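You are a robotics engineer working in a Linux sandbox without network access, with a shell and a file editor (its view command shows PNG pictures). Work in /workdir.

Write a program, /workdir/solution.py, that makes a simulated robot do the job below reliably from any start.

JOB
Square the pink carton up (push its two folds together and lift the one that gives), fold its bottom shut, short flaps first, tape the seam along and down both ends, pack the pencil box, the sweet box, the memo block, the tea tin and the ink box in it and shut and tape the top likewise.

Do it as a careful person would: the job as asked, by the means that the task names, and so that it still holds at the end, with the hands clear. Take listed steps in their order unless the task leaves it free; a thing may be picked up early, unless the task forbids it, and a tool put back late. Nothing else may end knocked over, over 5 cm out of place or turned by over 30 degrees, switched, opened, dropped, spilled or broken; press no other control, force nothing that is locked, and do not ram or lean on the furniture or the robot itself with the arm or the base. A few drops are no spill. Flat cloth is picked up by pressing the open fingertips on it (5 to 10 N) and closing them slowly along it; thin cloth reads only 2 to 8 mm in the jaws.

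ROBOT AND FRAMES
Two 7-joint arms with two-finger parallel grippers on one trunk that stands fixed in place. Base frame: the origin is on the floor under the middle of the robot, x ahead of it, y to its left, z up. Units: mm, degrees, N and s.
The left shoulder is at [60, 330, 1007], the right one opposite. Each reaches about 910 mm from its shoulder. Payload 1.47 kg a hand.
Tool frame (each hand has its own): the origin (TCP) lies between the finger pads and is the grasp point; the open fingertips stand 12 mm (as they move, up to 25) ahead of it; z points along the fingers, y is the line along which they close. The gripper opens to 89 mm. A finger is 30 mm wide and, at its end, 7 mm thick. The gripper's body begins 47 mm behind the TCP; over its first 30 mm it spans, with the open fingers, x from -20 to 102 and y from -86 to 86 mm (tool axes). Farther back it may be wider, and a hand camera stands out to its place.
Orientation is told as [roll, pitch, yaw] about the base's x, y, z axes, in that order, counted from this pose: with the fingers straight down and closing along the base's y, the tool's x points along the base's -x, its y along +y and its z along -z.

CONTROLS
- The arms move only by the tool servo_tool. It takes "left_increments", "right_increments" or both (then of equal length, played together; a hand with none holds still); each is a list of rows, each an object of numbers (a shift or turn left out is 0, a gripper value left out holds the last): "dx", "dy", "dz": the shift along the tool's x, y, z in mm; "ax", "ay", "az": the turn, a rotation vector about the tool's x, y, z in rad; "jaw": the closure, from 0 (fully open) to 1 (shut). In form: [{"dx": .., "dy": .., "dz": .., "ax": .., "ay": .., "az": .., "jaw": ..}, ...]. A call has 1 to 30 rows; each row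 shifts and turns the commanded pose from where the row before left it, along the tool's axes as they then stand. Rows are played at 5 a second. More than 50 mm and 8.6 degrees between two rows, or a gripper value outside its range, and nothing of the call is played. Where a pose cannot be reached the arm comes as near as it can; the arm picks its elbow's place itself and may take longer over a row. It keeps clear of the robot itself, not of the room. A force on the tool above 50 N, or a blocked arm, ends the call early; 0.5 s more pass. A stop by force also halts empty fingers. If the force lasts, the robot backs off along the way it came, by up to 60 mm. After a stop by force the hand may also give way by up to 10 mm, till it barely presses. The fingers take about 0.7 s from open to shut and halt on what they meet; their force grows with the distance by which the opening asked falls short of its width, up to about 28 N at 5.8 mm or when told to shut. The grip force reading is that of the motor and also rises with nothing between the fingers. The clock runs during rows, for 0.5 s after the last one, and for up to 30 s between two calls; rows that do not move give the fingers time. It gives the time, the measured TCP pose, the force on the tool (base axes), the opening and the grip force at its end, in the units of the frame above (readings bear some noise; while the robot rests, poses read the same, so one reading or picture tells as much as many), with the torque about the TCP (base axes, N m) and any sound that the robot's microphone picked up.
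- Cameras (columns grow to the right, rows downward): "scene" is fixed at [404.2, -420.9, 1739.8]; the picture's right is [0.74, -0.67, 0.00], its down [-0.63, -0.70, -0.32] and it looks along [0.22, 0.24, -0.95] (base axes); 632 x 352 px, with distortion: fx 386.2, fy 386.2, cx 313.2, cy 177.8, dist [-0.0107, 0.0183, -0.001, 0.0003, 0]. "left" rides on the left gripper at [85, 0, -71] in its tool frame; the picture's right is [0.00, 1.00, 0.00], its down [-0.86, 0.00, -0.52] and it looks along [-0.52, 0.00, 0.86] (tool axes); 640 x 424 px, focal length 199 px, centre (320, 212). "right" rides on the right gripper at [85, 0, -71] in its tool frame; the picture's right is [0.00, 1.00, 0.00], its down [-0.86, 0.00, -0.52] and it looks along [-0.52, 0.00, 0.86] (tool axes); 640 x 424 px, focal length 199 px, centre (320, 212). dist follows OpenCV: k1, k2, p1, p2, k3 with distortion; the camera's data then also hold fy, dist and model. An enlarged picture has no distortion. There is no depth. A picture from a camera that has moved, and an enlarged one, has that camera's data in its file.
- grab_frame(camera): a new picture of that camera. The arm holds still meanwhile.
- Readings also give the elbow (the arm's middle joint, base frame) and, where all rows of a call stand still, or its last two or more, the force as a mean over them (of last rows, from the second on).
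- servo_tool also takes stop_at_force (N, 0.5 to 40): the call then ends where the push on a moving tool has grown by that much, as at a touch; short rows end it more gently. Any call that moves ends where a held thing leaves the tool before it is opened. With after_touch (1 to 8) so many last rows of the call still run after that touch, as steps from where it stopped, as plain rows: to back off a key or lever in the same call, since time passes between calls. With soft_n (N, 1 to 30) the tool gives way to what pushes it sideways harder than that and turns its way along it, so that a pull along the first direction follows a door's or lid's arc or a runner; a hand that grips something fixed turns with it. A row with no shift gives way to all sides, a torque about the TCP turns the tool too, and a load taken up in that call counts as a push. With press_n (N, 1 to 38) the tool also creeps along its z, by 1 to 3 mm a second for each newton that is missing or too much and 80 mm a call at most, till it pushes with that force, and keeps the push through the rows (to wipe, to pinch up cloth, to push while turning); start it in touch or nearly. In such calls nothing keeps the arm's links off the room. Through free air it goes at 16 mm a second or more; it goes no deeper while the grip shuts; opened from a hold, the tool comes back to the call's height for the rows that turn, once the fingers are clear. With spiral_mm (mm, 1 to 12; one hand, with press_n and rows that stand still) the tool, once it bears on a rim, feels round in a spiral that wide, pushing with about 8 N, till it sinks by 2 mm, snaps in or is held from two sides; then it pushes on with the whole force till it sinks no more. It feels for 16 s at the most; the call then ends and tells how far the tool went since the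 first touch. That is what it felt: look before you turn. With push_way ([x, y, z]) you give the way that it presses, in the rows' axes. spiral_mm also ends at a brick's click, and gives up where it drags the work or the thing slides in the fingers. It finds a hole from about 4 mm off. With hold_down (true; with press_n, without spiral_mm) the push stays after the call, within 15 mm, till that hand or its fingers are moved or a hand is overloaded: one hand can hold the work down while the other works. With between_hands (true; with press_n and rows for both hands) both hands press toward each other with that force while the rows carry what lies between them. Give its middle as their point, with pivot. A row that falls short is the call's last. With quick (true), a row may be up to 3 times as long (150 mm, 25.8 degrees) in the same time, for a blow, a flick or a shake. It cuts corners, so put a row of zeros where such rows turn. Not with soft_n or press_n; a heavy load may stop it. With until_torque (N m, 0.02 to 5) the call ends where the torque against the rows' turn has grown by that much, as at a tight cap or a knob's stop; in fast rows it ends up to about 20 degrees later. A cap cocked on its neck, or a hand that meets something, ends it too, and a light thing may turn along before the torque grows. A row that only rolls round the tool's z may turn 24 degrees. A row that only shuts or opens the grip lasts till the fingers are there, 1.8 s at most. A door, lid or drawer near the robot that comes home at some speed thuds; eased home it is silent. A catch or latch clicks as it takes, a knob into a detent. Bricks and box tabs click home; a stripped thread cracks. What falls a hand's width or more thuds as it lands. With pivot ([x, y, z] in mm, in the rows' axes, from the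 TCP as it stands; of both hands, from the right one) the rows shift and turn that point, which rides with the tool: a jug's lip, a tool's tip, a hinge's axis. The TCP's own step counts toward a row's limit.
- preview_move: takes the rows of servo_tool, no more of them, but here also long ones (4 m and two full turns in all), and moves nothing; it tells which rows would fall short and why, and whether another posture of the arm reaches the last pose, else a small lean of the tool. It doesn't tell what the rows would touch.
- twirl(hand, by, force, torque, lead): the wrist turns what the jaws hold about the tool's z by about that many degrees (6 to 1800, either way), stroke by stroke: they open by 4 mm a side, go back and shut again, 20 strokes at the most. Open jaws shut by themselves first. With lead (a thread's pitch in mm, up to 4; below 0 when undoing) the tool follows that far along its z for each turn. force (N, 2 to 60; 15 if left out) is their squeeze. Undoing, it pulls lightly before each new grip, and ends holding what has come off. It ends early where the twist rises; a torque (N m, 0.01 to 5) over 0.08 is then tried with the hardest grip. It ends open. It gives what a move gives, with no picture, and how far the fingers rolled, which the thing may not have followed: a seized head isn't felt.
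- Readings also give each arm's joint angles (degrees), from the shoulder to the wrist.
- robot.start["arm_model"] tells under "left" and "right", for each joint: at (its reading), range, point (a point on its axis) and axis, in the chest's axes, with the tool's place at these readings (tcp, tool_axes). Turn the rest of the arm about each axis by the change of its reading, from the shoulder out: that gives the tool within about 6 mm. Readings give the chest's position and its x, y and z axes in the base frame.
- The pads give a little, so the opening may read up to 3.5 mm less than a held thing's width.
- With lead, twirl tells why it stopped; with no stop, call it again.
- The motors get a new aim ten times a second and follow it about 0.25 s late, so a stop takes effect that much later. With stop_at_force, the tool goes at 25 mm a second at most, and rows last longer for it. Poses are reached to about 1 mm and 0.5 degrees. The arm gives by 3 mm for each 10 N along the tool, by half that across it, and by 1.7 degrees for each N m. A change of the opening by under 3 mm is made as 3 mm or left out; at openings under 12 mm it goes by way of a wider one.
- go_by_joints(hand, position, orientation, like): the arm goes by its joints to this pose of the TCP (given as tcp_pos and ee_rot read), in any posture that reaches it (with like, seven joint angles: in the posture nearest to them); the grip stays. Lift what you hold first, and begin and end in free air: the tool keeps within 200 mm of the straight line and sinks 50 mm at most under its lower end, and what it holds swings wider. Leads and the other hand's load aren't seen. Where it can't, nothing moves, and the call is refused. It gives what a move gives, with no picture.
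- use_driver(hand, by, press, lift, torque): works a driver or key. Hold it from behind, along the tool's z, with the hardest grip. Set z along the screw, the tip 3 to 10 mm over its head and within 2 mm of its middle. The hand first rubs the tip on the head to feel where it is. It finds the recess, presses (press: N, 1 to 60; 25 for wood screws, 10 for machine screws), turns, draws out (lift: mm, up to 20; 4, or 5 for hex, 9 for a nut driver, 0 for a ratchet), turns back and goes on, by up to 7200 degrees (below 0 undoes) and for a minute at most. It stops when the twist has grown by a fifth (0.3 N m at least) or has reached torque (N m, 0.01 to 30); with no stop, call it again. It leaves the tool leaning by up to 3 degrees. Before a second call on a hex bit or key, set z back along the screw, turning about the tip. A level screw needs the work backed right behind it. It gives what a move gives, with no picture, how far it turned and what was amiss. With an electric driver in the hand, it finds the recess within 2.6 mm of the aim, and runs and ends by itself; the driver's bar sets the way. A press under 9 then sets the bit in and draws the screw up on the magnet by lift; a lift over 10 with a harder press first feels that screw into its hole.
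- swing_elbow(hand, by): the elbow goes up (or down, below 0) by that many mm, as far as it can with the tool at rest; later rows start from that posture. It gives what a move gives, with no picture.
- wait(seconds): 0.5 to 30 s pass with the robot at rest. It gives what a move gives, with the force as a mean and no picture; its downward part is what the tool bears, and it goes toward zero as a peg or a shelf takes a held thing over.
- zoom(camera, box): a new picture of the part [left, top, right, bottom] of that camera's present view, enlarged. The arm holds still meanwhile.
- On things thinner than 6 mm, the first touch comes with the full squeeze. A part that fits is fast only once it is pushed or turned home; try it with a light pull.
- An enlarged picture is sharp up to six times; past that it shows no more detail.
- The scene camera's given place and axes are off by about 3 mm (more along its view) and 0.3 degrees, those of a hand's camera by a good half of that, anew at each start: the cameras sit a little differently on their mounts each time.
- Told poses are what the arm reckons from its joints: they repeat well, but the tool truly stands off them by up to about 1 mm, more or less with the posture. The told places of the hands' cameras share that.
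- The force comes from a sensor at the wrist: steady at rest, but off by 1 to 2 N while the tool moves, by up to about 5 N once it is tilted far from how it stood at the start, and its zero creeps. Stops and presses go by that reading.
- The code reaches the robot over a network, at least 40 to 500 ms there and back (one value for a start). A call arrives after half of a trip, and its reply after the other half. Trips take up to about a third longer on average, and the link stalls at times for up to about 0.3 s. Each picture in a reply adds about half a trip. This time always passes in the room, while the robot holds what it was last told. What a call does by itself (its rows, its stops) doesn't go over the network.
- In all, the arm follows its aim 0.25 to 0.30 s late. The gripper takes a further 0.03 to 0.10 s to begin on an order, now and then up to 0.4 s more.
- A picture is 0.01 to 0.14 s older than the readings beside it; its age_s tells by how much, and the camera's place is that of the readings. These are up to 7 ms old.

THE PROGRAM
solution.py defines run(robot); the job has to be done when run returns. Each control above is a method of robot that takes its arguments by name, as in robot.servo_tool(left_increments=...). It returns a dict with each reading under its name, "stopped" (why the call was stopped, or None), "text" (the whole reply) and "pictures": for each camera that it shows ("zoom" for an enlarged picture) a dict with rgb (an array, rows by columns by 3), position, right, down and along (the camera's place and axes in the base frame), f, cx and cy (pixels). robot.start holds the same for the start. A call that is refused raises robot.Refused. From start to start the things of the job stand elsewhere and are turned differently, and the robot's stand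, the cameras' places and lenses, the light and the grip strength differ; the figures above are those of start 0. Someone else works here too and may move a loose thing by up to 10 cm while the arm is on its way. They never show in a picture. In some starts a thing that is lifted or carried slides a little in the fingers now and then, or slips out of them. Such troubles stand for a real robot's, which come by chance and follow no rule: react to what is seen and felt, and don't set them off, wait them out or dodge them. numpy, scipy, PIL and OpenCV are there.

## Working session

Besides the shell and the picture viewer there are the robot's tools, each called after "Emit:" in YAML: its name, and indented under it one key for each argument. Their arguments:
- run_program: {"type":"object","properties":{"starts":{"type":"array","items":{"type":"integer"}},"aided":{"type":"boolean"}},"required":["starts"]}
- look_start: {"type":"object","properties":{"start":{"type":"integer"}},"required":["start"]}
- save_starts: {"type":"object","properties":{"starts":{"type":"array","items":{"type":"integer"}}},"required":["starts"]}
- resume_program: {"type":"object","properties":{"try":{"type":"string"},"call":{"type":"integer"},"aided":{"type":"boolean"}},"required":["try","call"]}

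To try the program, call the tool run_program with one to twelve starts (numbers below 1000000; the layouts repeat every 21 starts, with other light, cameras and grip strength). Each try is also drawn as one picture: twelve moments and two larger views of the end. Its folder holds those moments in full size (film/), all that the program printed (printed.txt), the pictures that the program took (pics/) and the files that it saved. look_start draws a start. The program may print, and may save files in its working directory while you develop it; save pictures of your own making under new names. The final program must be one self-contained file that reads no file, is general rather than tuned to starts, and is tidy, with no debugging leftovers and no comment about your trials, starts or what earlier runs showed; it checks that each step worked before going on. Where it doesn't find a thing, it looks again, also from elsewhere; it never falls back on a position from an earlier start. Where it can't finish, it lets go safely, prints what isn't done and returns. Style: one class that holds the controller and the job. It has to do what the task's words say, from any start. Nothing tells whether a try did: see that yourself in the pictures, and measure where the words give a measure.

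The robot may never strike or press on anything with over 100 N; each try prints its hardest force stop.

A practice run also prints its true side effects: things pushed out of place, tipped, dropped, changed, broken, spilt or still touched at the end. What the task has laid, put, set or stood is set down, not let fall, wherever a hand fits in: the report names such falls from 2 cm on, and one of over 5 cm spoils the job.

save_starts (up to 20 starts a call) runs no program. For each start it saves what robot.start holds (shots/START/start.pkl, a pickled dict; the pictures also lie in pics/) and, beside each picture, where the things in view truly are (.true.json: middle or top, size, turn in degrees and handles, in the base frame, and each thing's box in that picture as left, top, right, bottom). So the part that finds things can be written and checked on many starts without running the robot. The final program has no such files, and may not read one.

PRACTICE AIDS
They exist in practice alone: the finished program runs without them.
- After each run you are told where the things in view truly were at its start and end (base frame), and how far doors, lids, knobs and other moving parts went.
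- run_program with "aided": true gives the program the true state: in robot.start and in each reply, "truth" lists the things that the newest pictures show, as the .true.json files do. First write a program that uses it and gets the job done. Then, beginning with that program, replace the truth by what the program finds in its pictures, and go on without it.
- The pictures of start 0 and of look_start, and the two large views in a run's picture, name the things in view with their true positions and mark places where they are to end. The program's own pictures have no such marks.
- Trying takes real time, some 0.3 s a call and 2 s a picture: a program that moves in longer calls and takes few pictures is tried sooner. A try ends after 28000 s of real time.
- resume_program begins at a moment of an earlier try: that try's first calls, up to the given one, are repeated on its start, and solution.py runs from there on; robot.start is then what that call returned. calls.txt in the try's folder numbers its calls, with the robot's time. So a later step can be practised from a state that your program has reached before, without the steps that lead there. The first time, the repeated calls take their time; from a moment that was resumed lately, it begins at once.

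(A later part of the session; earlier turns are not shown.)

Emit:
run_program:
  starts: [24,25,27,29,31,32,36,39,40]
  aided: true

```text
start 24: the program ran to its end; ended at 1287 s after 625 calls; force stops 0; side effects: none; picture: runs/058_start24/film.png
truly, at the start (base frame, mm): pencil box middle [878.0, 153.0, 751.0], turned -119.0 degrees; pink carton inside top [672.0, -134.0, 818.0], turned -119.0 degrees; sweet box middle [631.0, 204.0, 753.0], turned -17.0 degrees; memo block middle [663.0, 45.0, 755.0], turned -126.0 degrees; tea tin middle [729.0, 253.0, 759.0], turned -3.0 degrees; ink box middle [556.0, 25.0, 760.0], turned 36.0 degrees; pink carton back bottom flap middle [561.0, -244.0, 751.0], turned to 0.0 degrees (shut 90.0, open 0.0); pink carton back wall middle [639.0, -287.0, 751.0], turned to 178.0 degrees (shut 90.0, open 0.0); pink carton right bottom flap middle [550.0, -272.0, 744.0], turned to -0.0 degrees (shut 90.0, open 0.0); pink carton back top flap middle [717.0, -330.0, 751.0], turned to 0.0 degrees (shut 90.0, open 0.0); pink carton front bottom flap middle [633.0, -113.0, 742.0], turned to 0.0 degrees (shut 90.0, open 0.0); pink carton left bottom flap middle [651.0, -88.0, 748.0], turned to 0.0 degrees (shut 90.0, open 0.0); pink carton left wall middle [726.0, -129.0, 748.0], turned to 2.0 degrees (shut 90.0, open 0.0); pink carton front top flap middle [789.0, -199.0, 742.0], turned to 0.0 degrees (shut 90.0, open 0.0); pink carton left top flap middle [800.0, -170.0, 748.0], turned to 0.0 degrees (shut 90.0, open 0.0); blue tape gun middle [693.0, -555.0, 769.0], turned -8.0 degrees
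truly, at the end (base frame, mm): pink carton middle [604.0, -123.0, 792.0], turned 163.0 degrees; pink carton back top flap middle [642.0, -14.0, 843.0], turned to 90.3 degrees (shut 90.0, open 0.0); pink carton front top flap middle [615.0, -87.0, 843.0], turned to 90.2 degrees (shut 90.0, open 0.0); pink carton right top flap middle [563.0, -31.0, 839.0], turned to 90.0 degrees (shut 90.0, open 0.0); pink carton back wall middle [653.0, 22.0, 792.0], turned to 88.4 degrees (shut 90.0, open 0.0); pink carton left top flap middle [694.0, -70.0, 839.0], turned to 90.0 degrees (shut 90.0, open 0.0); pink carton right wall middle [526.0, -19.0, 792.0], turned to 91.6 degrees (shut 90.0, open 0.0); pink carton left wall middle [731.0, -82.0, 792.0], turned to 91.6 degrees (shut 90.0, open 0.0)
truly, parts that move: pink carton back bottom flap turns from 90 (shut) to 0 (open) degrees: 0 at the start, 0 to 90.3 on the way, 90 at the end; pink carton back wall turns from 90 (shut) to 0 (open) degrees: 178 at the start, 45 to 178 on the way, 88.4 at the end; pink carton right bottom flap turns from 90 (shut) to 0 (open) degrees: -0 at the start, -0 to 149.2 on the way, 89.7 at the end; pink carton back top flap turns from 90 (shut) to 0 (open) degrees: 0 at the start, -74.2 to 90.3 on the way, 90.3 at the end; pink carton front bottom flap turns from 90 (shut) to 0 (open) degrees: 0 at the start, 0 to 90.3 on the way, 90 at the end; pink carton left bottom flap turns from 90 (shut) to 0 (open) degrees: 0 at the start, 0 to 158.3 on the way, 89.7 at the end; pink carton left wall turns from 90 (shut) to 0 (open) degrees: 2 at the start, 2 to 135 on the way, 91.6 at the end; pink carton front top flap turns from 90 (shut) to 0 (open) degrees: 0 at the start, -70.6 to 90.3 on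 the way, 90.2 at the end
Attempt 1 to bend the long top flaps out failed: a long flap stands up

start 25: the program ran to its end; ended at 1471 s after 695 calls; force stops 0; side effects: none; picture: runs/058_start25/film.png
truly, at the start (base frame, mm): pink carton middle [612.0, -244.0, 742.0], turned -73.0 degrees; pencil box middle [815.0, 47.0, 751.0], turned 132.0 degrees; pink carton inside top [569.0, -257.0, 818.0], turned -73.0 degrees; sweet box middle [548.0, -63.0, 753.0], turned 64.0 degrees; memo block middle [565.0, 42.0, 755.0], turned -56.0 degrees; tea tin middle [656.0, -22.0, 759.0], turned 12.0 degrees; ink box middle [602.0, 139.0, 760.0], turned 81.0 degrees; pink carton left bottom flap middle [522.0, -239.0, 748.0], turned to 0.0 degrees (shut 90.0, open 0.0); pink carton front bottom flap middle [527.0, -269.0, 742.0], turned to 0.0 degrees (shut 90.0, open 0.0); pink carton left wall middle [603.0, -215.0, 748.0], turned to 2.0 degrees (shut 90.0, open 0.0); pink carton back bottom flap middle [570.0, -413.0, 751.0], turned to 0.0 degrees (shut 90.0, open 0.0); pink carton left top flap middle [685.0, -191.0, 748.0], turned to 0.0 degrees (shut 90.0, open 0.0); pink carton back wall middle [655.0, -387.0, 751.0], turned to 178.0 degrees (shut 90.0, open 0.0)
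truly, at the end (base frame, mm): pink carton middle [609.0, -125.0, 792.0], turned 164.0 degrees; pink carton back top flap middle [645.0, -15.0, 843.0], turned to 90.3 degrees (shut 90.0, open 0.0); pink carton front top flap middle [620.0, -88.0, 843.0], turned to 90.2 degrees (shut 90.0, open 0.0); pink carton right top flap middle [566.0, -33.0, 839.0], turned to 90.0 degrees (shut 90.0, open 0.0); pink carton back wall middle [656.0, 22.0, 792.0], turned to 88.6 degrees (shut 90.0, open 0.0); pink carton left top flap middle [699.0, -69.0, 839.0], turned to 90.0 degrees (shut 90.0, open 0.0); pink carton right wall middle [530.0, -21.0, 792.0], turned to 91.4 degrees (shut 90.0, open 0.0); pink carton left wall middle [735.0, -81.0, 792.0], turned to 91.4 degrees (shut 90.0, open 0.0)
truly, parts that move: pink carton left bottom flap turns from 90 (shut) to 0 (open) degrees: 0 at the start, 0 to 151.7 on the way, 89.7 at the end; pink carton front bottom flap turns from 90 (shut) to 0 (open) degrees: 0 at the start, 0 to 90.4 on the way, 90 at the end; pink carton left wall turns from 90 (shut) to 0 (open) degrees: 2 at the start, 2 to 135 on the way, 91.4 at the end; pink carton back bottom flap turns from 90 (shut) to 0 (open) degrees: 0 at the start, 0 to 90.4 on the way, 90 at the end; pink carton left top flap turns from 90 (shut) to 0 (open) degrees: 0 at the start, 0 to 143.5 on the way, 90 at the end; pink carton back wall turns from 90 (shut) to 0 (open) degrees: 178 at the start, 45 to 178 on the way, 88.6 at the end; pink carton front top flap turns from 90 (shut) to 0 (open) degrees: 0 at the start, -73.7 to 90.3 on the way, 90.2 at the end; pink carton back top flap turns from 90 (shut) to 0 (open) degrees: 0 at the start, -76.8 to 90.3 on the way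, 90.3 at the end
Attempt 1 to pack the memo block failed: a held thing slipped out
Attempt 2 to pack the memo block failed: a held thing slipped out
Attempt 3 to pack the memo block failed: the memo block lies otherwise than thought
Attempt 4 to pack the memo block failed: something is in the way

start 27: the program ran to its end; ended at 1360 s after 603 calls; force stops 0; side effects: none; picture: runs/058_start27/film.png
truly, at the start (base frame, mm): pink carton middle [676.0, -226.0, 742.0], turned -106.0 degrees; pencil box middle [896.0, -129.0, 751.0], turned 66.0 degrees; pink carton inside top [633.0, -214.0, 818.0], turned -106.0 degrees; sweet box middle [794.0, 136.0, 753.0], turned -129.0 degrees; memo block middle [743.0, 25.0, 755.0], turned -80.0 degrees; tea tin middle [648.0, -30.0, 759.0], turned -122.0 degrees; ink box middle [650.0, 150.0, 760.0], turned 82.0 degrees; pink carton back bottom flap middle [551.0, -346.0, 751.0], turned to 0.0 degrees (shut 90.0, open 0.0); pink carton front bottom flap middle [591.0, -202.0, 742.0], turned to 0.0 degrees (shut 90.0, open 0.0); pink carton left bottom flap middle [603.0, -174.0, 748.0], turned to 0.0 degrees (shut 90.0, open 0.0); pink carton back wall middle [636.0, -370.0, 751.0], turned to 178.0 degrees (shut 90.0, open 0.0); pink carton left wall middle [684.0, -197.0, 748.0], turned to 2.0 degrees (shut 90.0, open 0.0); pink carton back top flap middle [722.0, -394.0, 751.0], turned to 0.0 degrees (shut 90.0, open 0.0); pink carton front top flap middle [762.0, -249.0, 742.0], turned to 0.0 degrees (shut 90.0, open 0.0); pink carton left top flap middle [766.0, -219.0, 748.0], turned to 0.0 degrees (shut 90.0, open 0.0)
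truly, at the end (base frame, mm): pink carton middle [609.0, -121.0, 792.0], turned 165.0 degrees; pink carton back top flap middle [643.0, -11.0, 843.0], turned to 90.3 degrees (shut 90.0, open 0.0); pink carton front top flap middle [619.0, -85.0, 843.0], turned to 90.2 degrees (shut 90.0, open 0.0); pink carton right top flap middle [565.0, -30.0, 839.0], turned to 90.0 degrees (shut 90.0, open 0.0); pink carton back wall middle [653.0, 26.0, 792.0], turned to 88.9 degrees (shut 90.0, open 0.0); pink carton left top flap middle [698.0, -65.0, 839.0], turned to 90.0 degrees (shut 90.0, open 0.0); pink carton right wall middle [528.0, -20.0, 792.0], turned to 91.1 degrees (shut 90.0, open 0.0); pink carton left wall middle [734.0, -76.0, 792.0], turned to 91.1 degrees (shut 90.0, open 0.0)
truly, parts that move: pink carton back bottom flap turns from 90 (shut) to 0 (open) degrees: 0 at the start, 0 to 90.4 on the way, 90 at the end; pink carton front bottom flap turns from 90 (shut) to 0 (open) degrees: 0 at the start, 0 to 90.4 on the way, 90 at the end; pink carton left bottom flap turns from 90 (shut) to 0 (open) degrees: 0 at the start, 0 to 154.4 on the way, 89.7 at the end; pink carton back wall turns from 90 (shut) to 0 (open) degrees: 178 at the start, 45 to 178 on the way, 88.9 at the end; pink carton left wall turns from 90 (shut) to 0 (open) degrees: 2 at the start, 2 to 135 on the way, 91.1 at the end; pink carton back top flap turns from 90 (shut) to 0 (open) degrees: 0 at the start, -75.4 to 90.3 on the way, 90.3 at the end; pink carton front top flap turns from 90 (shut) to 0 (open) degrees: 0 at the start, -77.1 to 90.3 on the way, 90.2 at the end; pink carton left top flap turns from 90 (shut) to 0 (open) degrees: 0 at the start, 0 to 143.5 on the way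, 90 at the end

start 29: the program ran to its end; ended at 1392 s after 598 calls; force stops 0; side effects: none; picture: runs/058_start29/film.png
truly, at the start (base frame, mm): pink carton middle [629.0, -256.0, 742.0], turned -63.0 degrees; pencil box middle [807.0, 88.0, 751.0], turned 47.0 degrees; pink carton inside top [589.0, -276.0, 818.0], turned -63.0 degrees; sweet box middle [626.0, 5.0, 753.0], turned -142.0 degrees; memo block middle [532.0, -21.0, 755.0], turned -100.0 degrees; tea tin middle [729.0, -36.0, 759.0], turned -106.0 degrees; ink box middle [641.0, 149.0, 760.0], turned 107.0 degrees; pink carton left bottom flap middle [539.0, -268.0, 748.0], turned to 0.0 degrees (shut 90.0, open 0.0); pink carton front bottom flap middle [549.0, -296.0, 742.0], turned to 0.0 degrees (shut 90.0, open 0.0); pink carton back bottom flap middle [617.0, -430.0, 751.0], turned to 0.0 degrees (shut 90.0, open 0.0); pink carton left wall middle [615.0, -229.0, 748.0], turned to 2.0 degrees (shut 90.0, open 0.0); pink carton back wall middle [696.0, -390.0, 751.0], turned to 178.0 degrees (shut 90.0, open 0.0); pink carton left top flap middle [691.0, -191.0, 748.0], turned to 0.0 degrees (shut 90.0, open 0.0); pink carton front top flap middle [708.0, -216.0, 742.0], turned to 0.0 degrees (shut 90.0, open 0.0); pink carton back top flap middle [776.0, -350.0, 751.0], turned to 0.0 degrees (shut 90.0, open 0.0); blue tape gun middle [677.0, -607.0, 769.0], turned 8.0 degrees
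truly, at the end (base frame, mm): pink carton middle [608.0, -125.0, 792.0], turned 164.0 degrees; pink carton back top flap middle [645.0, -15.0, 843.0], turned to 90.3 degrees (shut 90.0, open 0.0); pink carton front top flap middle [619.0, -89.0, 843.0], turned to 90.2 degrees (shut 90.0, open 0.0); pink carton right top flap middle [566.0, -34.0, 839.0], turned to 90.0 degrees (shut 90.0, open 0.0); pink carton back wall middle [655.0, 21.0, 792.0], turned to 88.6 degrees (shut 90.0, open 0.0); pink carton left top flap middle [698.0, -70.0, 839.0], turned to 90.0 degrees (shut 90.0, open 0.0); pink carton right wall middle [529.0, -22.0, 792.0], turned to 91.4 degrees (shut 90.0, open 0.0); pink carton left wall middle [734.0, -82.0, 792.0], turned to 91.4 degrees (shut 90.0, open 0.0)
truly, parts that move: pink carton left bottom flap turns from 90 (shut) to 0 (open) degrees: 0 at the start, 0 to 154.7 on the way, 89.7 at the end; pink carton front bottom flap turns from 90 (shut) to 0 (open) degrees: 0 at the start, 0 to 90.4 on the way, 90 at the end; pink carton back bottom flap turns from 90 (shut) to 0 (open) degrees: 0 at the start, 0 to 90.3 on the way, 90 at the end; pink carton left wall turns from 90 (shut) to 0 (open) degrees: 2 at the start, 2 to 135 on the way, 91.4 at the end; pink carton back wall turns from 90 (shut) to 0 (open) degrees: 178 at the start, 45 to 178 on the way, 88.6 at the end; pink carton left top flap turns from 90 (shut) to 0 (open) degrees: 0 at the start, 0 to 143.5 on the way, 90 at the end; pink carton front top flap turns from 90 (shut) to 0 (open) degrees: 0 at the start, -76.3 to 90.3 on the way, 90.2 at the end; pink carton back top flap turns from 90 (shut) to 0 (open) degrees: 0 at the start, -74.8 to 90.3 on the way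, 90.3 at the end
Attempt 1 to move the goods aside failed: the sweet box was missed

start 31: the program ran to its end; ended at 1314 s after 585 calls; force stops 0; side effects: none; picture: runs/058_start31/film.png
truly, at the start (base frame, mm): pink carton middle [639.0, -139.0, 742.0], turned -71.0 degrees; pencil box middle [593.0, 47.0, 751.0], turned -17.0 degrees; pink carton inside top [597.0, -153.0, 818.0], turned -71.0 degrees; sweet box middle [875.0, 203.0, 753.0], turned -69.0 degrees; memo block middle [630.0, 274.0, 755.0], turned 1.0 degrees; tea tin middle [746.0, 57.0, 759.0], turned -67.0 degrees; ink box middle [731.0, 189.0, 760.0], turned -140.0 degrees; pink carton front bottom flap middle [555.0, -167.0, 742.0], turned to 0.0 degrees (shut 90.0, open 0.0); pink carton left bottom flap middle [549.0, -137.0, 748.0], turned to 0.0 degrees (shut 90.0, open 0.0); pink carton back bottom flap middle [603.0, -309.0, 751.0], turned to 0.0 degrees (shut 90.0, open 0.0); pink carton left wall middle [630.0, -110.0, 748.0], turned to 2.0 degrees (shut 90.0, open 0.0); pink carton back wall middle [687.0, -281.0, 751.0], turned to 178.0 degrees (shut 90.0, open 0.0); pink carton left top flap middle [710.0, -83.0, 748.0], turned to 0.0 degrees (shut 90.0, open 0.0); pink carton front top flap middle [723.0, -110.0, 742.0], turned to 0.0 degrees (shut 90.0, open 0.0); pink carton back top flap middle [771.0, -252.0, 751.0], turned to 0.0 degrees (shut 90.0, open 0.0)
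truly, at the end (base frame, mm): pink carton middle [606.0, -126.0, 792.0], turned 163.0 degrees; pink carton back top flap middle [643.0, -17.0, 843.0], turned to 90.3 degrees (shut 90.0, open 0.0); pink carton front top flap middle [617.0, -90.0, 843.0], turned to 90.2 degrees (shut 90.0, open 0.0); pink carton right top flap middle [564.0, -35.0, 839.0], turned to 90.0 degrees (shut 90.0, open 0.0); pink carton back wall middle [654.0, 20.0, 792.0], turned to 88.6 degrees (shut 90.0, open 0.0); pink carton left top flap middle [696.0, -72.0, 839.0], turned to 90.0 degrees (shut 90.0, open 0.0); pink carton right wall middle [527.0, -22.0, 792.0], turned to 91.4 degrees (shut 90.0, open 0.0); pink carton left wall middle [732.0, -84.0, 792.0], turned to 91.4 degrees (shut 90.0, open 0.0)
truly, parts that move: pink carton front bottom flap turns from 90 (shut) to 0 (open) degrees: 0 at the start, 0 to 90.3 on the way, 90 at the end; pink carton left bottom flap turns from 90 (shut) to 0 (open) degrees: 0 at the start, 0 to 155.9 on the way, 89.7 at the end; pink carton back bottom flap turns from 90 (shut) to 0 (open) degrees: 0 at the start, 0 to 90.3 on the way, 90 at the end; pink carton left wall turns from 90 (shut) to 0 (open) degrees: 2 at the start, 2 to 135 on the way, 91.4 at the end; pink carton back wall turns from 90 (shut) to 0 (open) degrees: 178 at the start, 45 to 178 on the way, 88.6 at the end; pink carton left top flap turns from 90 (shut) to 0 (open) degrees: 0 at the start, 0 to 143.5 on the way, 90 at the end; pink carton front top flap turns from 90 (shut) to 0 (open) degrees: 0 at the start, -77.3 to 90.3 on the way, 90.2 at the end; pink carton back top flap turns from 90 (shut) to 0 (open) degrees: 0 at the start, -73.9 to 90.3 on the way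, 90.3 at the end

start 32: the program ran to its end; ended at 1312 s after 593 calls; force stops 0; side effects: none; picture: runs/058_start32/film.png
truly, at the start (base frame, mm): pencil box middle [854.0, -19.0, 751.0], turned -82.0 degrees; pink carton inside top [648.0, -242.0, 818.0], turned -117.0 degrees; sweet box middle [598.0, 160.0, 753.0], turned -159.0 degrees; memo block middle [813.0, 95.0, 755.0], turned -98.0 degrees; tea tin middle [563.0, 14.0, 759.0], turned -83.0 degrees; ink box middle [678.0, 15.0, 760.0], turned -139.0 degrees; pink carton back bottom flap middle [540.0, -355.0, 751.0], turned to 0.0 degrees (shut 90.0, open 0.0); pink carton right bottom flap middle [530.0, -384.0, 744.0], turned to -0.0 degrees (shut 90.0, open 0.0); pink carton back wall middle [619.0, -395.0, 751.0], turned to 178.0 degrees (shut 90.0, open 0.0); pink carton front bottom flap middle [608.0, -221.0, 742.0], turned to 0.0 degrees (shut 90.0, open 0.0); pink carton left bottom flap middle [625.0, -196.0, 748.0], turned to 0.0 degrees (shut 90.0, open 0.0); pink carton back top flap middle [699.0, -436.0, 751.0], turned to 0.0 degrees (shut 90.0, open 0.0); pink carton left wall middle [701.0, -235.0, 748.0], turned to 2.0 degrees (shut 90.0, open 0.0); pink carton front top flap middle [767.0, -302.0, 742.0], turned to 0.0 degrees (shut 90.0, open 0.0); pink carton left top flap middle [777.0, -273.0, 748.0], turned to 0.0 degrees (shut 90.0, open 0.0)
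truly, at the end (base frame, mm): pink carton middle [611.0, -120.0, 792.0], turned 165.0 degrees; pink carton back top flap middle [644.0, -10.0, 843.0], turned to 90.3 degrees (shut 90.0, open 0.0); pink carton front top flap middle [621.0, -83.0, 843.0], turned to 90.2 degrees (shut 90.0, open 0.0); pink carton right top flap middle [566.0, -29.0, 839.0], turned to 90.0 degrees (shut 90.0, open 0.0); pink carton back wall middle [654.0, 27.0, 792.0], turned to 89.2 degrees (shut 90.0, open 0.0); pink carton left top flap middle [699.0, -64.0, 839.0], turned to 90.0 degrees (shut 90.0, open 0.0); pink carton right wall middle [530.0, -18.0, 792.0], turned to 90.8 degrees (shut 90.0, open 0.0); pink carton left wall middle [736.0, -75.0, 792.0], turned to 90.8 degrees (shut 90.0, open 0.0)
truly, parts that move: pink carton back bottom flap turns from 90 (shut) to 0 (open) degrees: 0 at the start, 0 to 90.4 on the way, 90 at the end; pink carton right bottom flap turns from 90 (shut) to 0 (open) degrees: -0 at the start, -0 to 150.6 on the way, 89.7 at the end; pink carton back wall turns from 90 (shut) to 0 (open) degrees: 178 at the start, 45 to 178 on the way, 89.2 at the end; pink carton front bottom flap turns from 90 (shut) to 0 (open) degrees: 0 at the start, 0 to 90.4 on the way, 90 at the end; pink carton left bottom flap turns from 90 (shut) to 0 (open) degrees: 0 at the start, 0 to 159.6 on the way, 89.7 at the end; pink carton back top flap turns from 90 (shut) to 0 (open) degrees: 0 at the start, -75 to 90.3 on the way, 90.3 at the end; pink carton left wall turns from 90 (shut) to 0 (open) degrees: 2 at the start, 2 to 135 on the way, 90.8 at the end; pink carton front top flap turns from 90 (shut) to 0 (open) degrees: 0 at the start, -75.6 to 90.3 on the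 way, 90.2 at the end
Attempt 1 to tape the bottom failed: a held thing slipped out

start 36: the program ran to its end; ended at 1245 s after 597 calls; force stops 0; side effects: none; picture: runs/058_start36/film.png
truly, at the start (base frame, mm): pink carton middle [564.0, -296.0, 742.0], turned -82.0 degrees; pencil box middle [815.0, -149.0, 751.0], turned 115.0 degrees; pink carton inside top [520.0, -302.0, 818.0], turned -82.0 degrees; sweet box middle [716.0, -104.0, 753.0], turned -70.0 degrees; memo block middle [861.0, 7.0, 755.0], turned 94.0 degrees; tea tin middle [581.0, -112.0, 759.0], turned 163.0 degrees; ink box middle [724.0, 21.0, 760.0], turned 44.0 degrees; pink carton left bottom flap middle [476.0, -278.0, 748.0], turned to 0.0 degrees (shut 90.0, open 0.0); pink carton front bottom flap middle [476.0, -309.0, 742.0], turned to 0.0 degrees (shut 90.0, open 0.0); pink carton back bottom flap middle [498.0, -457.0, 751.0], turned to 0.0 degrees (shut 90.0, open 0.0); pink carton left wall middle [560.0, -266.0, 748.0], turned to 2.0 degrees (shut 90.0, open 0.0); pink carton back wall middle [586.0, -444.0, 751.0], turned to 178.0 degrees (shut 90.0, open 0.0); pink carton left top flap middle [644.0, -254.0, 748.0], turned to 0.0 degrees (shut 90.0, open 0.0); pink carton front top flap middle [652.0, -283.0, 742.0], turned to 0.0 degrees (shut 90.0, open 0.0); pink carton back top flap middle [674.0, -432.0, 751.0], turned to 0.0 degrees (shut 90.0, open 0.0)
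truly, at the end (base frame, mm): pink carton middle [600.0, -107.0, 792.0], turned 179.0 degrees; pencil box middle [594.0, -76.0, 758.0], turned 179.0 degrees; pink carton inside top [602.0, -30.0, 748.0], turned 179.0 degrees; sweet box middle [528.0, 6.0, 760.0], turned -93.0 degrees; memo block middle [679.0, 7.0, 762.0], turned -1.0 degrees; tea tin middle [603.0, 7.0, 763.0], turned -148.0 degrees; ink box middle [893.0, 205.0, 760.0], turned 0.0 degrees; pink carton front top flap middle [600.0, -129.0, 874.0], turned to -35.3 degrees (shut 90.0, open 0.0); pink carton back top flap middle [609.0, 71.0, 873.0], turned to -39.1 degrees (shut 90.0, open 0.0); pink carton right top flap middle [497.0, -28.0, 877.0], turned to 0.0 degrees (shut 90.0, open 0.0); pink carton left top flap middle [711.0, -33.0, 877.0], turned to 0.0 degrees (shut 90.0, open 0.0); pink carton back wall middle [608.0, 47.0, 792.0], turned to 88.4 degrees (shut 90.0, open 0.0); pink carton right wall middle [497.0, -27.0, 792.0], turned to 91.6 degrees (shut 90.0, open 0.0); pink carton left wall middle [711.0, -33.0, 792.0], turned to 91.6 degrees (shut 90.0, open 0.0); pink carton front bottom flap middle [601.0, -69.0, 742.0], turned to 90.1 degrees (shut 90.0, open 0.0); pink carton back bottom flap middle [607.0, 8.0, 742.0], turned to 90.1 degrees (shut 90.0, open 0.0)
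truly, parts that move: pink carton left bottom flap turns from 90 (shut) to 0 (open) degrees: 0 at the start, 0 to 148.6 on the way, 89.8 at the end; pink carton front bottom flap turns from 90 (shut) to 0 (open) degrees: 0 at the start, 0 to 90.4 on the way, 90.1 at the end; pink carton back bottom flap turns from 90 (shut) to 0 (open) degrees: 0 at the start, 0 to 90.3 on the way, 90.1 at the end; pink carton left wall turns from 90 (shut) to 0 (open) degrees: 2 at the start, 2 to 135 on the way, 91.6 at the end; pink carton back wall turns from 90 (shut) to 0 (open) degrees: 178 at the start, 45 to 178 on the way, 88.4 at the end; pink carton left top flap turns from 90 (shut) to 0 (open) degrees: 0 at the start, 0 to 0 on the way, 0 at the end; pink carton front top flap turns from 90 (shut) to 0 (open) degrees: 0 at the start, -64.8 to 0.8 on the way, -35.3 at the end; pink carton back top flap turns from 90 (shut) to 0 (open) degrees: 0 at the start, -69.3 to 0.9 on the way, -39.1 at the end
Attempt 1 to pack the ink box failed: the left hand cannot reach its aim
Attempt 2 to pack the ink box failed: the left hand cannot reach its aim
Attempt 3 to pack the ink box failed: the left hand cannot reach its aim
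Attempt 4 to pack the ink box failed: the left hand cannot reach its aim
Attempt 5 to pack the ink box failed: the left hand cannot reach its aim
Attempt 6 to pack the ink box failed: the left hand cannot reach its aim
Attempt 7 to pack the ink box failed: the left hand cannot reach its aim
Not done: pack the ink box; fold the top's short flaps; fold the top's long flaps; tape the top

start 39: the program ran to its end; ended at 929 s after 476 calls; force stops 0; side effects: none; picture: runs/058_start39/film.png
truly, at the start (base frame, mm): pink carton middle [658.0, -244.0, 742.0], turned -83.0 degrees; pencil box middle [782.0, 88.0, 751.0], turned 102.0 degrees; pink carton inside top [614.0, -250.0, 818.0], turned -83.0 degrees; sweet box middle [543.0, 123.0, 753.0], turned -153.0 degrees; memo block middle [705.0, -63.0, 755.0], turned -16.0 degrees; tea tin middle [666.0, 173.0, 759.0], turned 174.0 degrees; ink box middle [657.0, 21.0, 760.0], turned -163.0 degrees; pink carton back bottom flap middle [590.0, -404.0, 751.0], turned to 0.0 degrees (shut 90.0, open 0.0); pink carton front bottom flap middle [570.0, -256.0, 742.0], turned to 0.0 degrees (shut 90.0, open 0.0); pink carton left bottom flap middle [570.0, -225.0, 748.0], turned to 0.0 degrees (shut 90.0, open 0.0); pink carton back wall middle [678.0, -393.0, 751.0], turned to 178.0 degrees (shut 90.0, open 0.0); pink carton left wall middle [655.0, -214.0, 748.0], turned to 2.0 degrees (shut 90.0, open 0.0); pink carton back top flap middle [766.0, -381.0, 751.0], turned to 0.0 degrees (shut 90.0, open 0.0); pink carton front top flap middle [747.0, -233.0, 742.0], turned to 0.0 degrees (shut 90.0, open 0.0); pink carton left top flap middle [739.0, -203.0, 748.0], turned to 0.0 degrees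 (shut 90.0, open 0.0); blue tape gun middle [710.0, -586.0, 769.0], turned 14.0 degrees
truly, at the end (base frame, mm): pink carton middle [597.0, -101.0, 792.0], turned 179.0 degrees; pencil box middle [591.0, -65.0, 758.0], turned -176.0 degrees; pink carton inside top [598.0, -25.0, 748.0], turned 179.0 degrees; sweet box middle [539.0, 278.0, 753.0], turned -179.0 degrees; memo block middle [627.0, 305.0, 755.0], turned 0.0 degrees; tea tin middle [714.0, 222.0, 759.0], turned 98.0 degrees; ink box middle [560.0, 221.0, 760.0], turned 180.0 degrees; pink carton back top flap middle [601.0, 78.0, 871.0], turned to -42.0 degrees (shut 90.0, open 0.0); pink carton front top flap middle [596.0, -128.0, 871.0], turned to -43.2 degrees (shut 90.0, open 0.0); pink carton left top flap middle [705.0, -26.0, 877.0], turned to 0.0 degrees (shut 90.0, open 0.0); pink carton right top flap middle [492.0, -23.0, 877.0], turned to 0.0 degrees (shut 90.0, open 0.0); pink carton back wall middle [601.0, 52.0, 792.0], turned to 89.6 degrees (shut 90.0, open 0.0); pink carton left wall middle [705.0, -26.0, 792.0], turned to 90.4 degrees (shut 90.0, open 0.0); pink carton right wall middle [492.0, -23.0, 792.0], turned to 90.4 degrees (shut 90.0, open 0.0); pink carton back bottom flap middle [600.0, 14.0, 742.0], turned to 90.3 degrees (shut 90.0, open 0.0); pink carton front bottom flap middle [597.0, -63.0, 742.0], turned to 90.3 degrees (shut 90.0, open 0.0)
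truly, parts that move: pink carton back bottom flap turns from 90 (shut) to 0 (open) degrees: 0 at the start, 0 to 90.5 on the way, 90.3 at the end; pink carton front bottom flap turns from 90 (shut) to 0 (open) degrees: 0 at the start, 0 to 90.6 on the way, 90.3 at the end; pink carton left bottom flap turns from 90 (shut) to 0 (open) degrees: 0 at the start, 0 to 155.5 on the way, 90 at the end; pink carton back wall turns from 90 (shut) to 0 (open) degrees: 178 at the start, 45 to 178 on the way, 89.6 at the end; pink carton left wall turns from 90 (shut) to 0 (open) degrees: 2 at the start, 2 to 135 on the way, 90.4 at the end; pink carton back top flap turns from 90 (shut) to 0 (open) degrees: 0 at the start, -74.2 to 0.9 on the way, -42 at the end; pink carton front top flap turns from 90 (shut) to 0 (open) degrees: 0 at the start, -75.9 to 1.5 on the way, -43.2 at the end; pink carton left top flap turns from 90 (shut) to 0 (open) degrees: 0 at the start, 0 to 0 on the way, 0 at the end
Attempt 1 to pack the sweet box failed: the fingers met something
Attempt 2 to pack the sweet box failed: the sweet box is out of reach
Attempt 3 to pack the sweet box failed: the sweet box is out of reach
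Attempt 4 to pack the sweet box failed: the sweet box is out of reach
Attempt 5 to pack the sweet box failed: the sweet box is out of reach
Attempt 6 to pack the sweet box failed: the sweet box is out of reach
Attempt 7 to pack the sweet box failed: the sweet box is out of reach
Not done: pack the sweet box; push the sweet box aside; pack the memo block; push the memo block aside; pack the tea tin; pack the ink box; fold the top's short flaps; fold the top's long flaps; tape the top

start 40: the program ran to its end; ended at 1212 s after 574 calls; force stops 0; side effects: none; picture: runs/058_start40/film.png
truly, at the start (base frame, mm): pink carton middle [610.0, -232.0, 742.0], turned -79.0 degrees; pencil box middle [857.0, 121.0, 751.0], turned 159.0 degrees; pink carton inside top [567.0, -241.0, 818.0], turned -79.0 degrees; sweet box middle [535.0, -33.0, 753.0], turned 104.0 degrees; memo block middle [639.0, -33.0, 755.0], turned 56.0 degrees; tea tin middle [624.0, 86.0, 759.0], turned 170.0 degrees; ink box middle [781.0, -140.0, 760.0], turned 38.0 degrees; pink carton left bottom flap middle [521.0, -220.0, 748.0], turned to 0.0 degrees (shut 90.0, open 0.0); pink carton front bottom flap middle [523.0, -250.0, 742.0], turned to 0.0 degrees (shut 90.0, open 0.0); pink carton back bottom flap middle [553.0, -397.0, 751.0], turned to 0.0 degrees (shut 90.0, open 0.0); pink carton left wall middle [604.0, -203.0, 748.0], turned to 2.0 degrees (shut 90.0, open 0.0); pink carton back wall middle [640.0, -379.0, 751.0], turned to 178.0 degrees (shut 90.0, open 0.0); pink carton left top flap middle [688.0, -186.0, 748.0], turned to 0.0 degrees (shut 90.0, open 0.0); pink carton front top flap middle [697.0, -215.0, 742.0], turned to 0.0 degrees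 (shut 90.0, open 0.0); pink carton back top flap middle [727.0, -362.0, 751.0], turned to 0.0 degrees (shut 90.0, open 0.0)
truly, at the end (base frame, mm): pink carton middle [608.0, -125.0, 792.0], turned 164.0 degrees; pink carton back top flap middle [645.0, -15.0, 843.0], turned to 90.3 degrees (shut 90.0, open 0.0); pink carton front top flap middle [619.0, -88.0, 843.0], turned to 90.2 degrees (shut 90.0, open 0.0); pink carton right top flap middle [566.0, -33.0, 839.0], turned to 90.0 degrees (shut 90.0, open 0.0); pink carton back wall middle [656.0, 21.0, 792.0], turned to 88.4 degrees (shut 90.0, open 0.0); pink carton left top flap middle [698.0, -70.0, 839.0], turned to 90.0 degrees (shut 90.0, open 0.0); pink carton right wall middle [530.0, -21.0, 792.0], turned to 91.6 degrees (shut 90.0, open 0.0); pink carton left wall middle [735.0, -82.0, 792.0], turned to 91.6 degrees (shut 90.0, open 0.0)
truly, parts that move: pink carton left bottom flap turns from 90 (shut) to 0 (open) degrees: 0 at the start, 0 to 152 on the way, 89.7 at the end; pink carton front bottom flap turns from 90 (shut) to 0 (open) degrees: 0 at the start, 0 to 90.4 on the way, 90 at the end; pink carton back bottom flap turns from 90 (shut) to 0 (open) degrees: 0 at the start, 0 to 90.3 on the way, 90 at the end; pink carton left wall turns from 90 (shut) to 0 (open) degrees: 2 at the start, 2 to 135 on the way, 91.6 at the end; pink carton back wall turns from 90 (shut) to 0 (open) degrees: 178 at the start, 45 to 178 on the way, 88.4 at the end; pink carton left top flap turns from 90 (shut) to 0 (open) degrees: 0 at the start, 0 to 143.5 on the way, 90 at the end; pink carton front top flap turns from 90 (shut) to 0 (open) degrees: 0 at the start, -75.6 to 90.3 on the way, 90.2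 at the end; pink carton back top flap turns from 90 (shut) to 0 (open) degrees: 0 at the start, -76.1 to 90.3 on the way, 90.3 at the end
```

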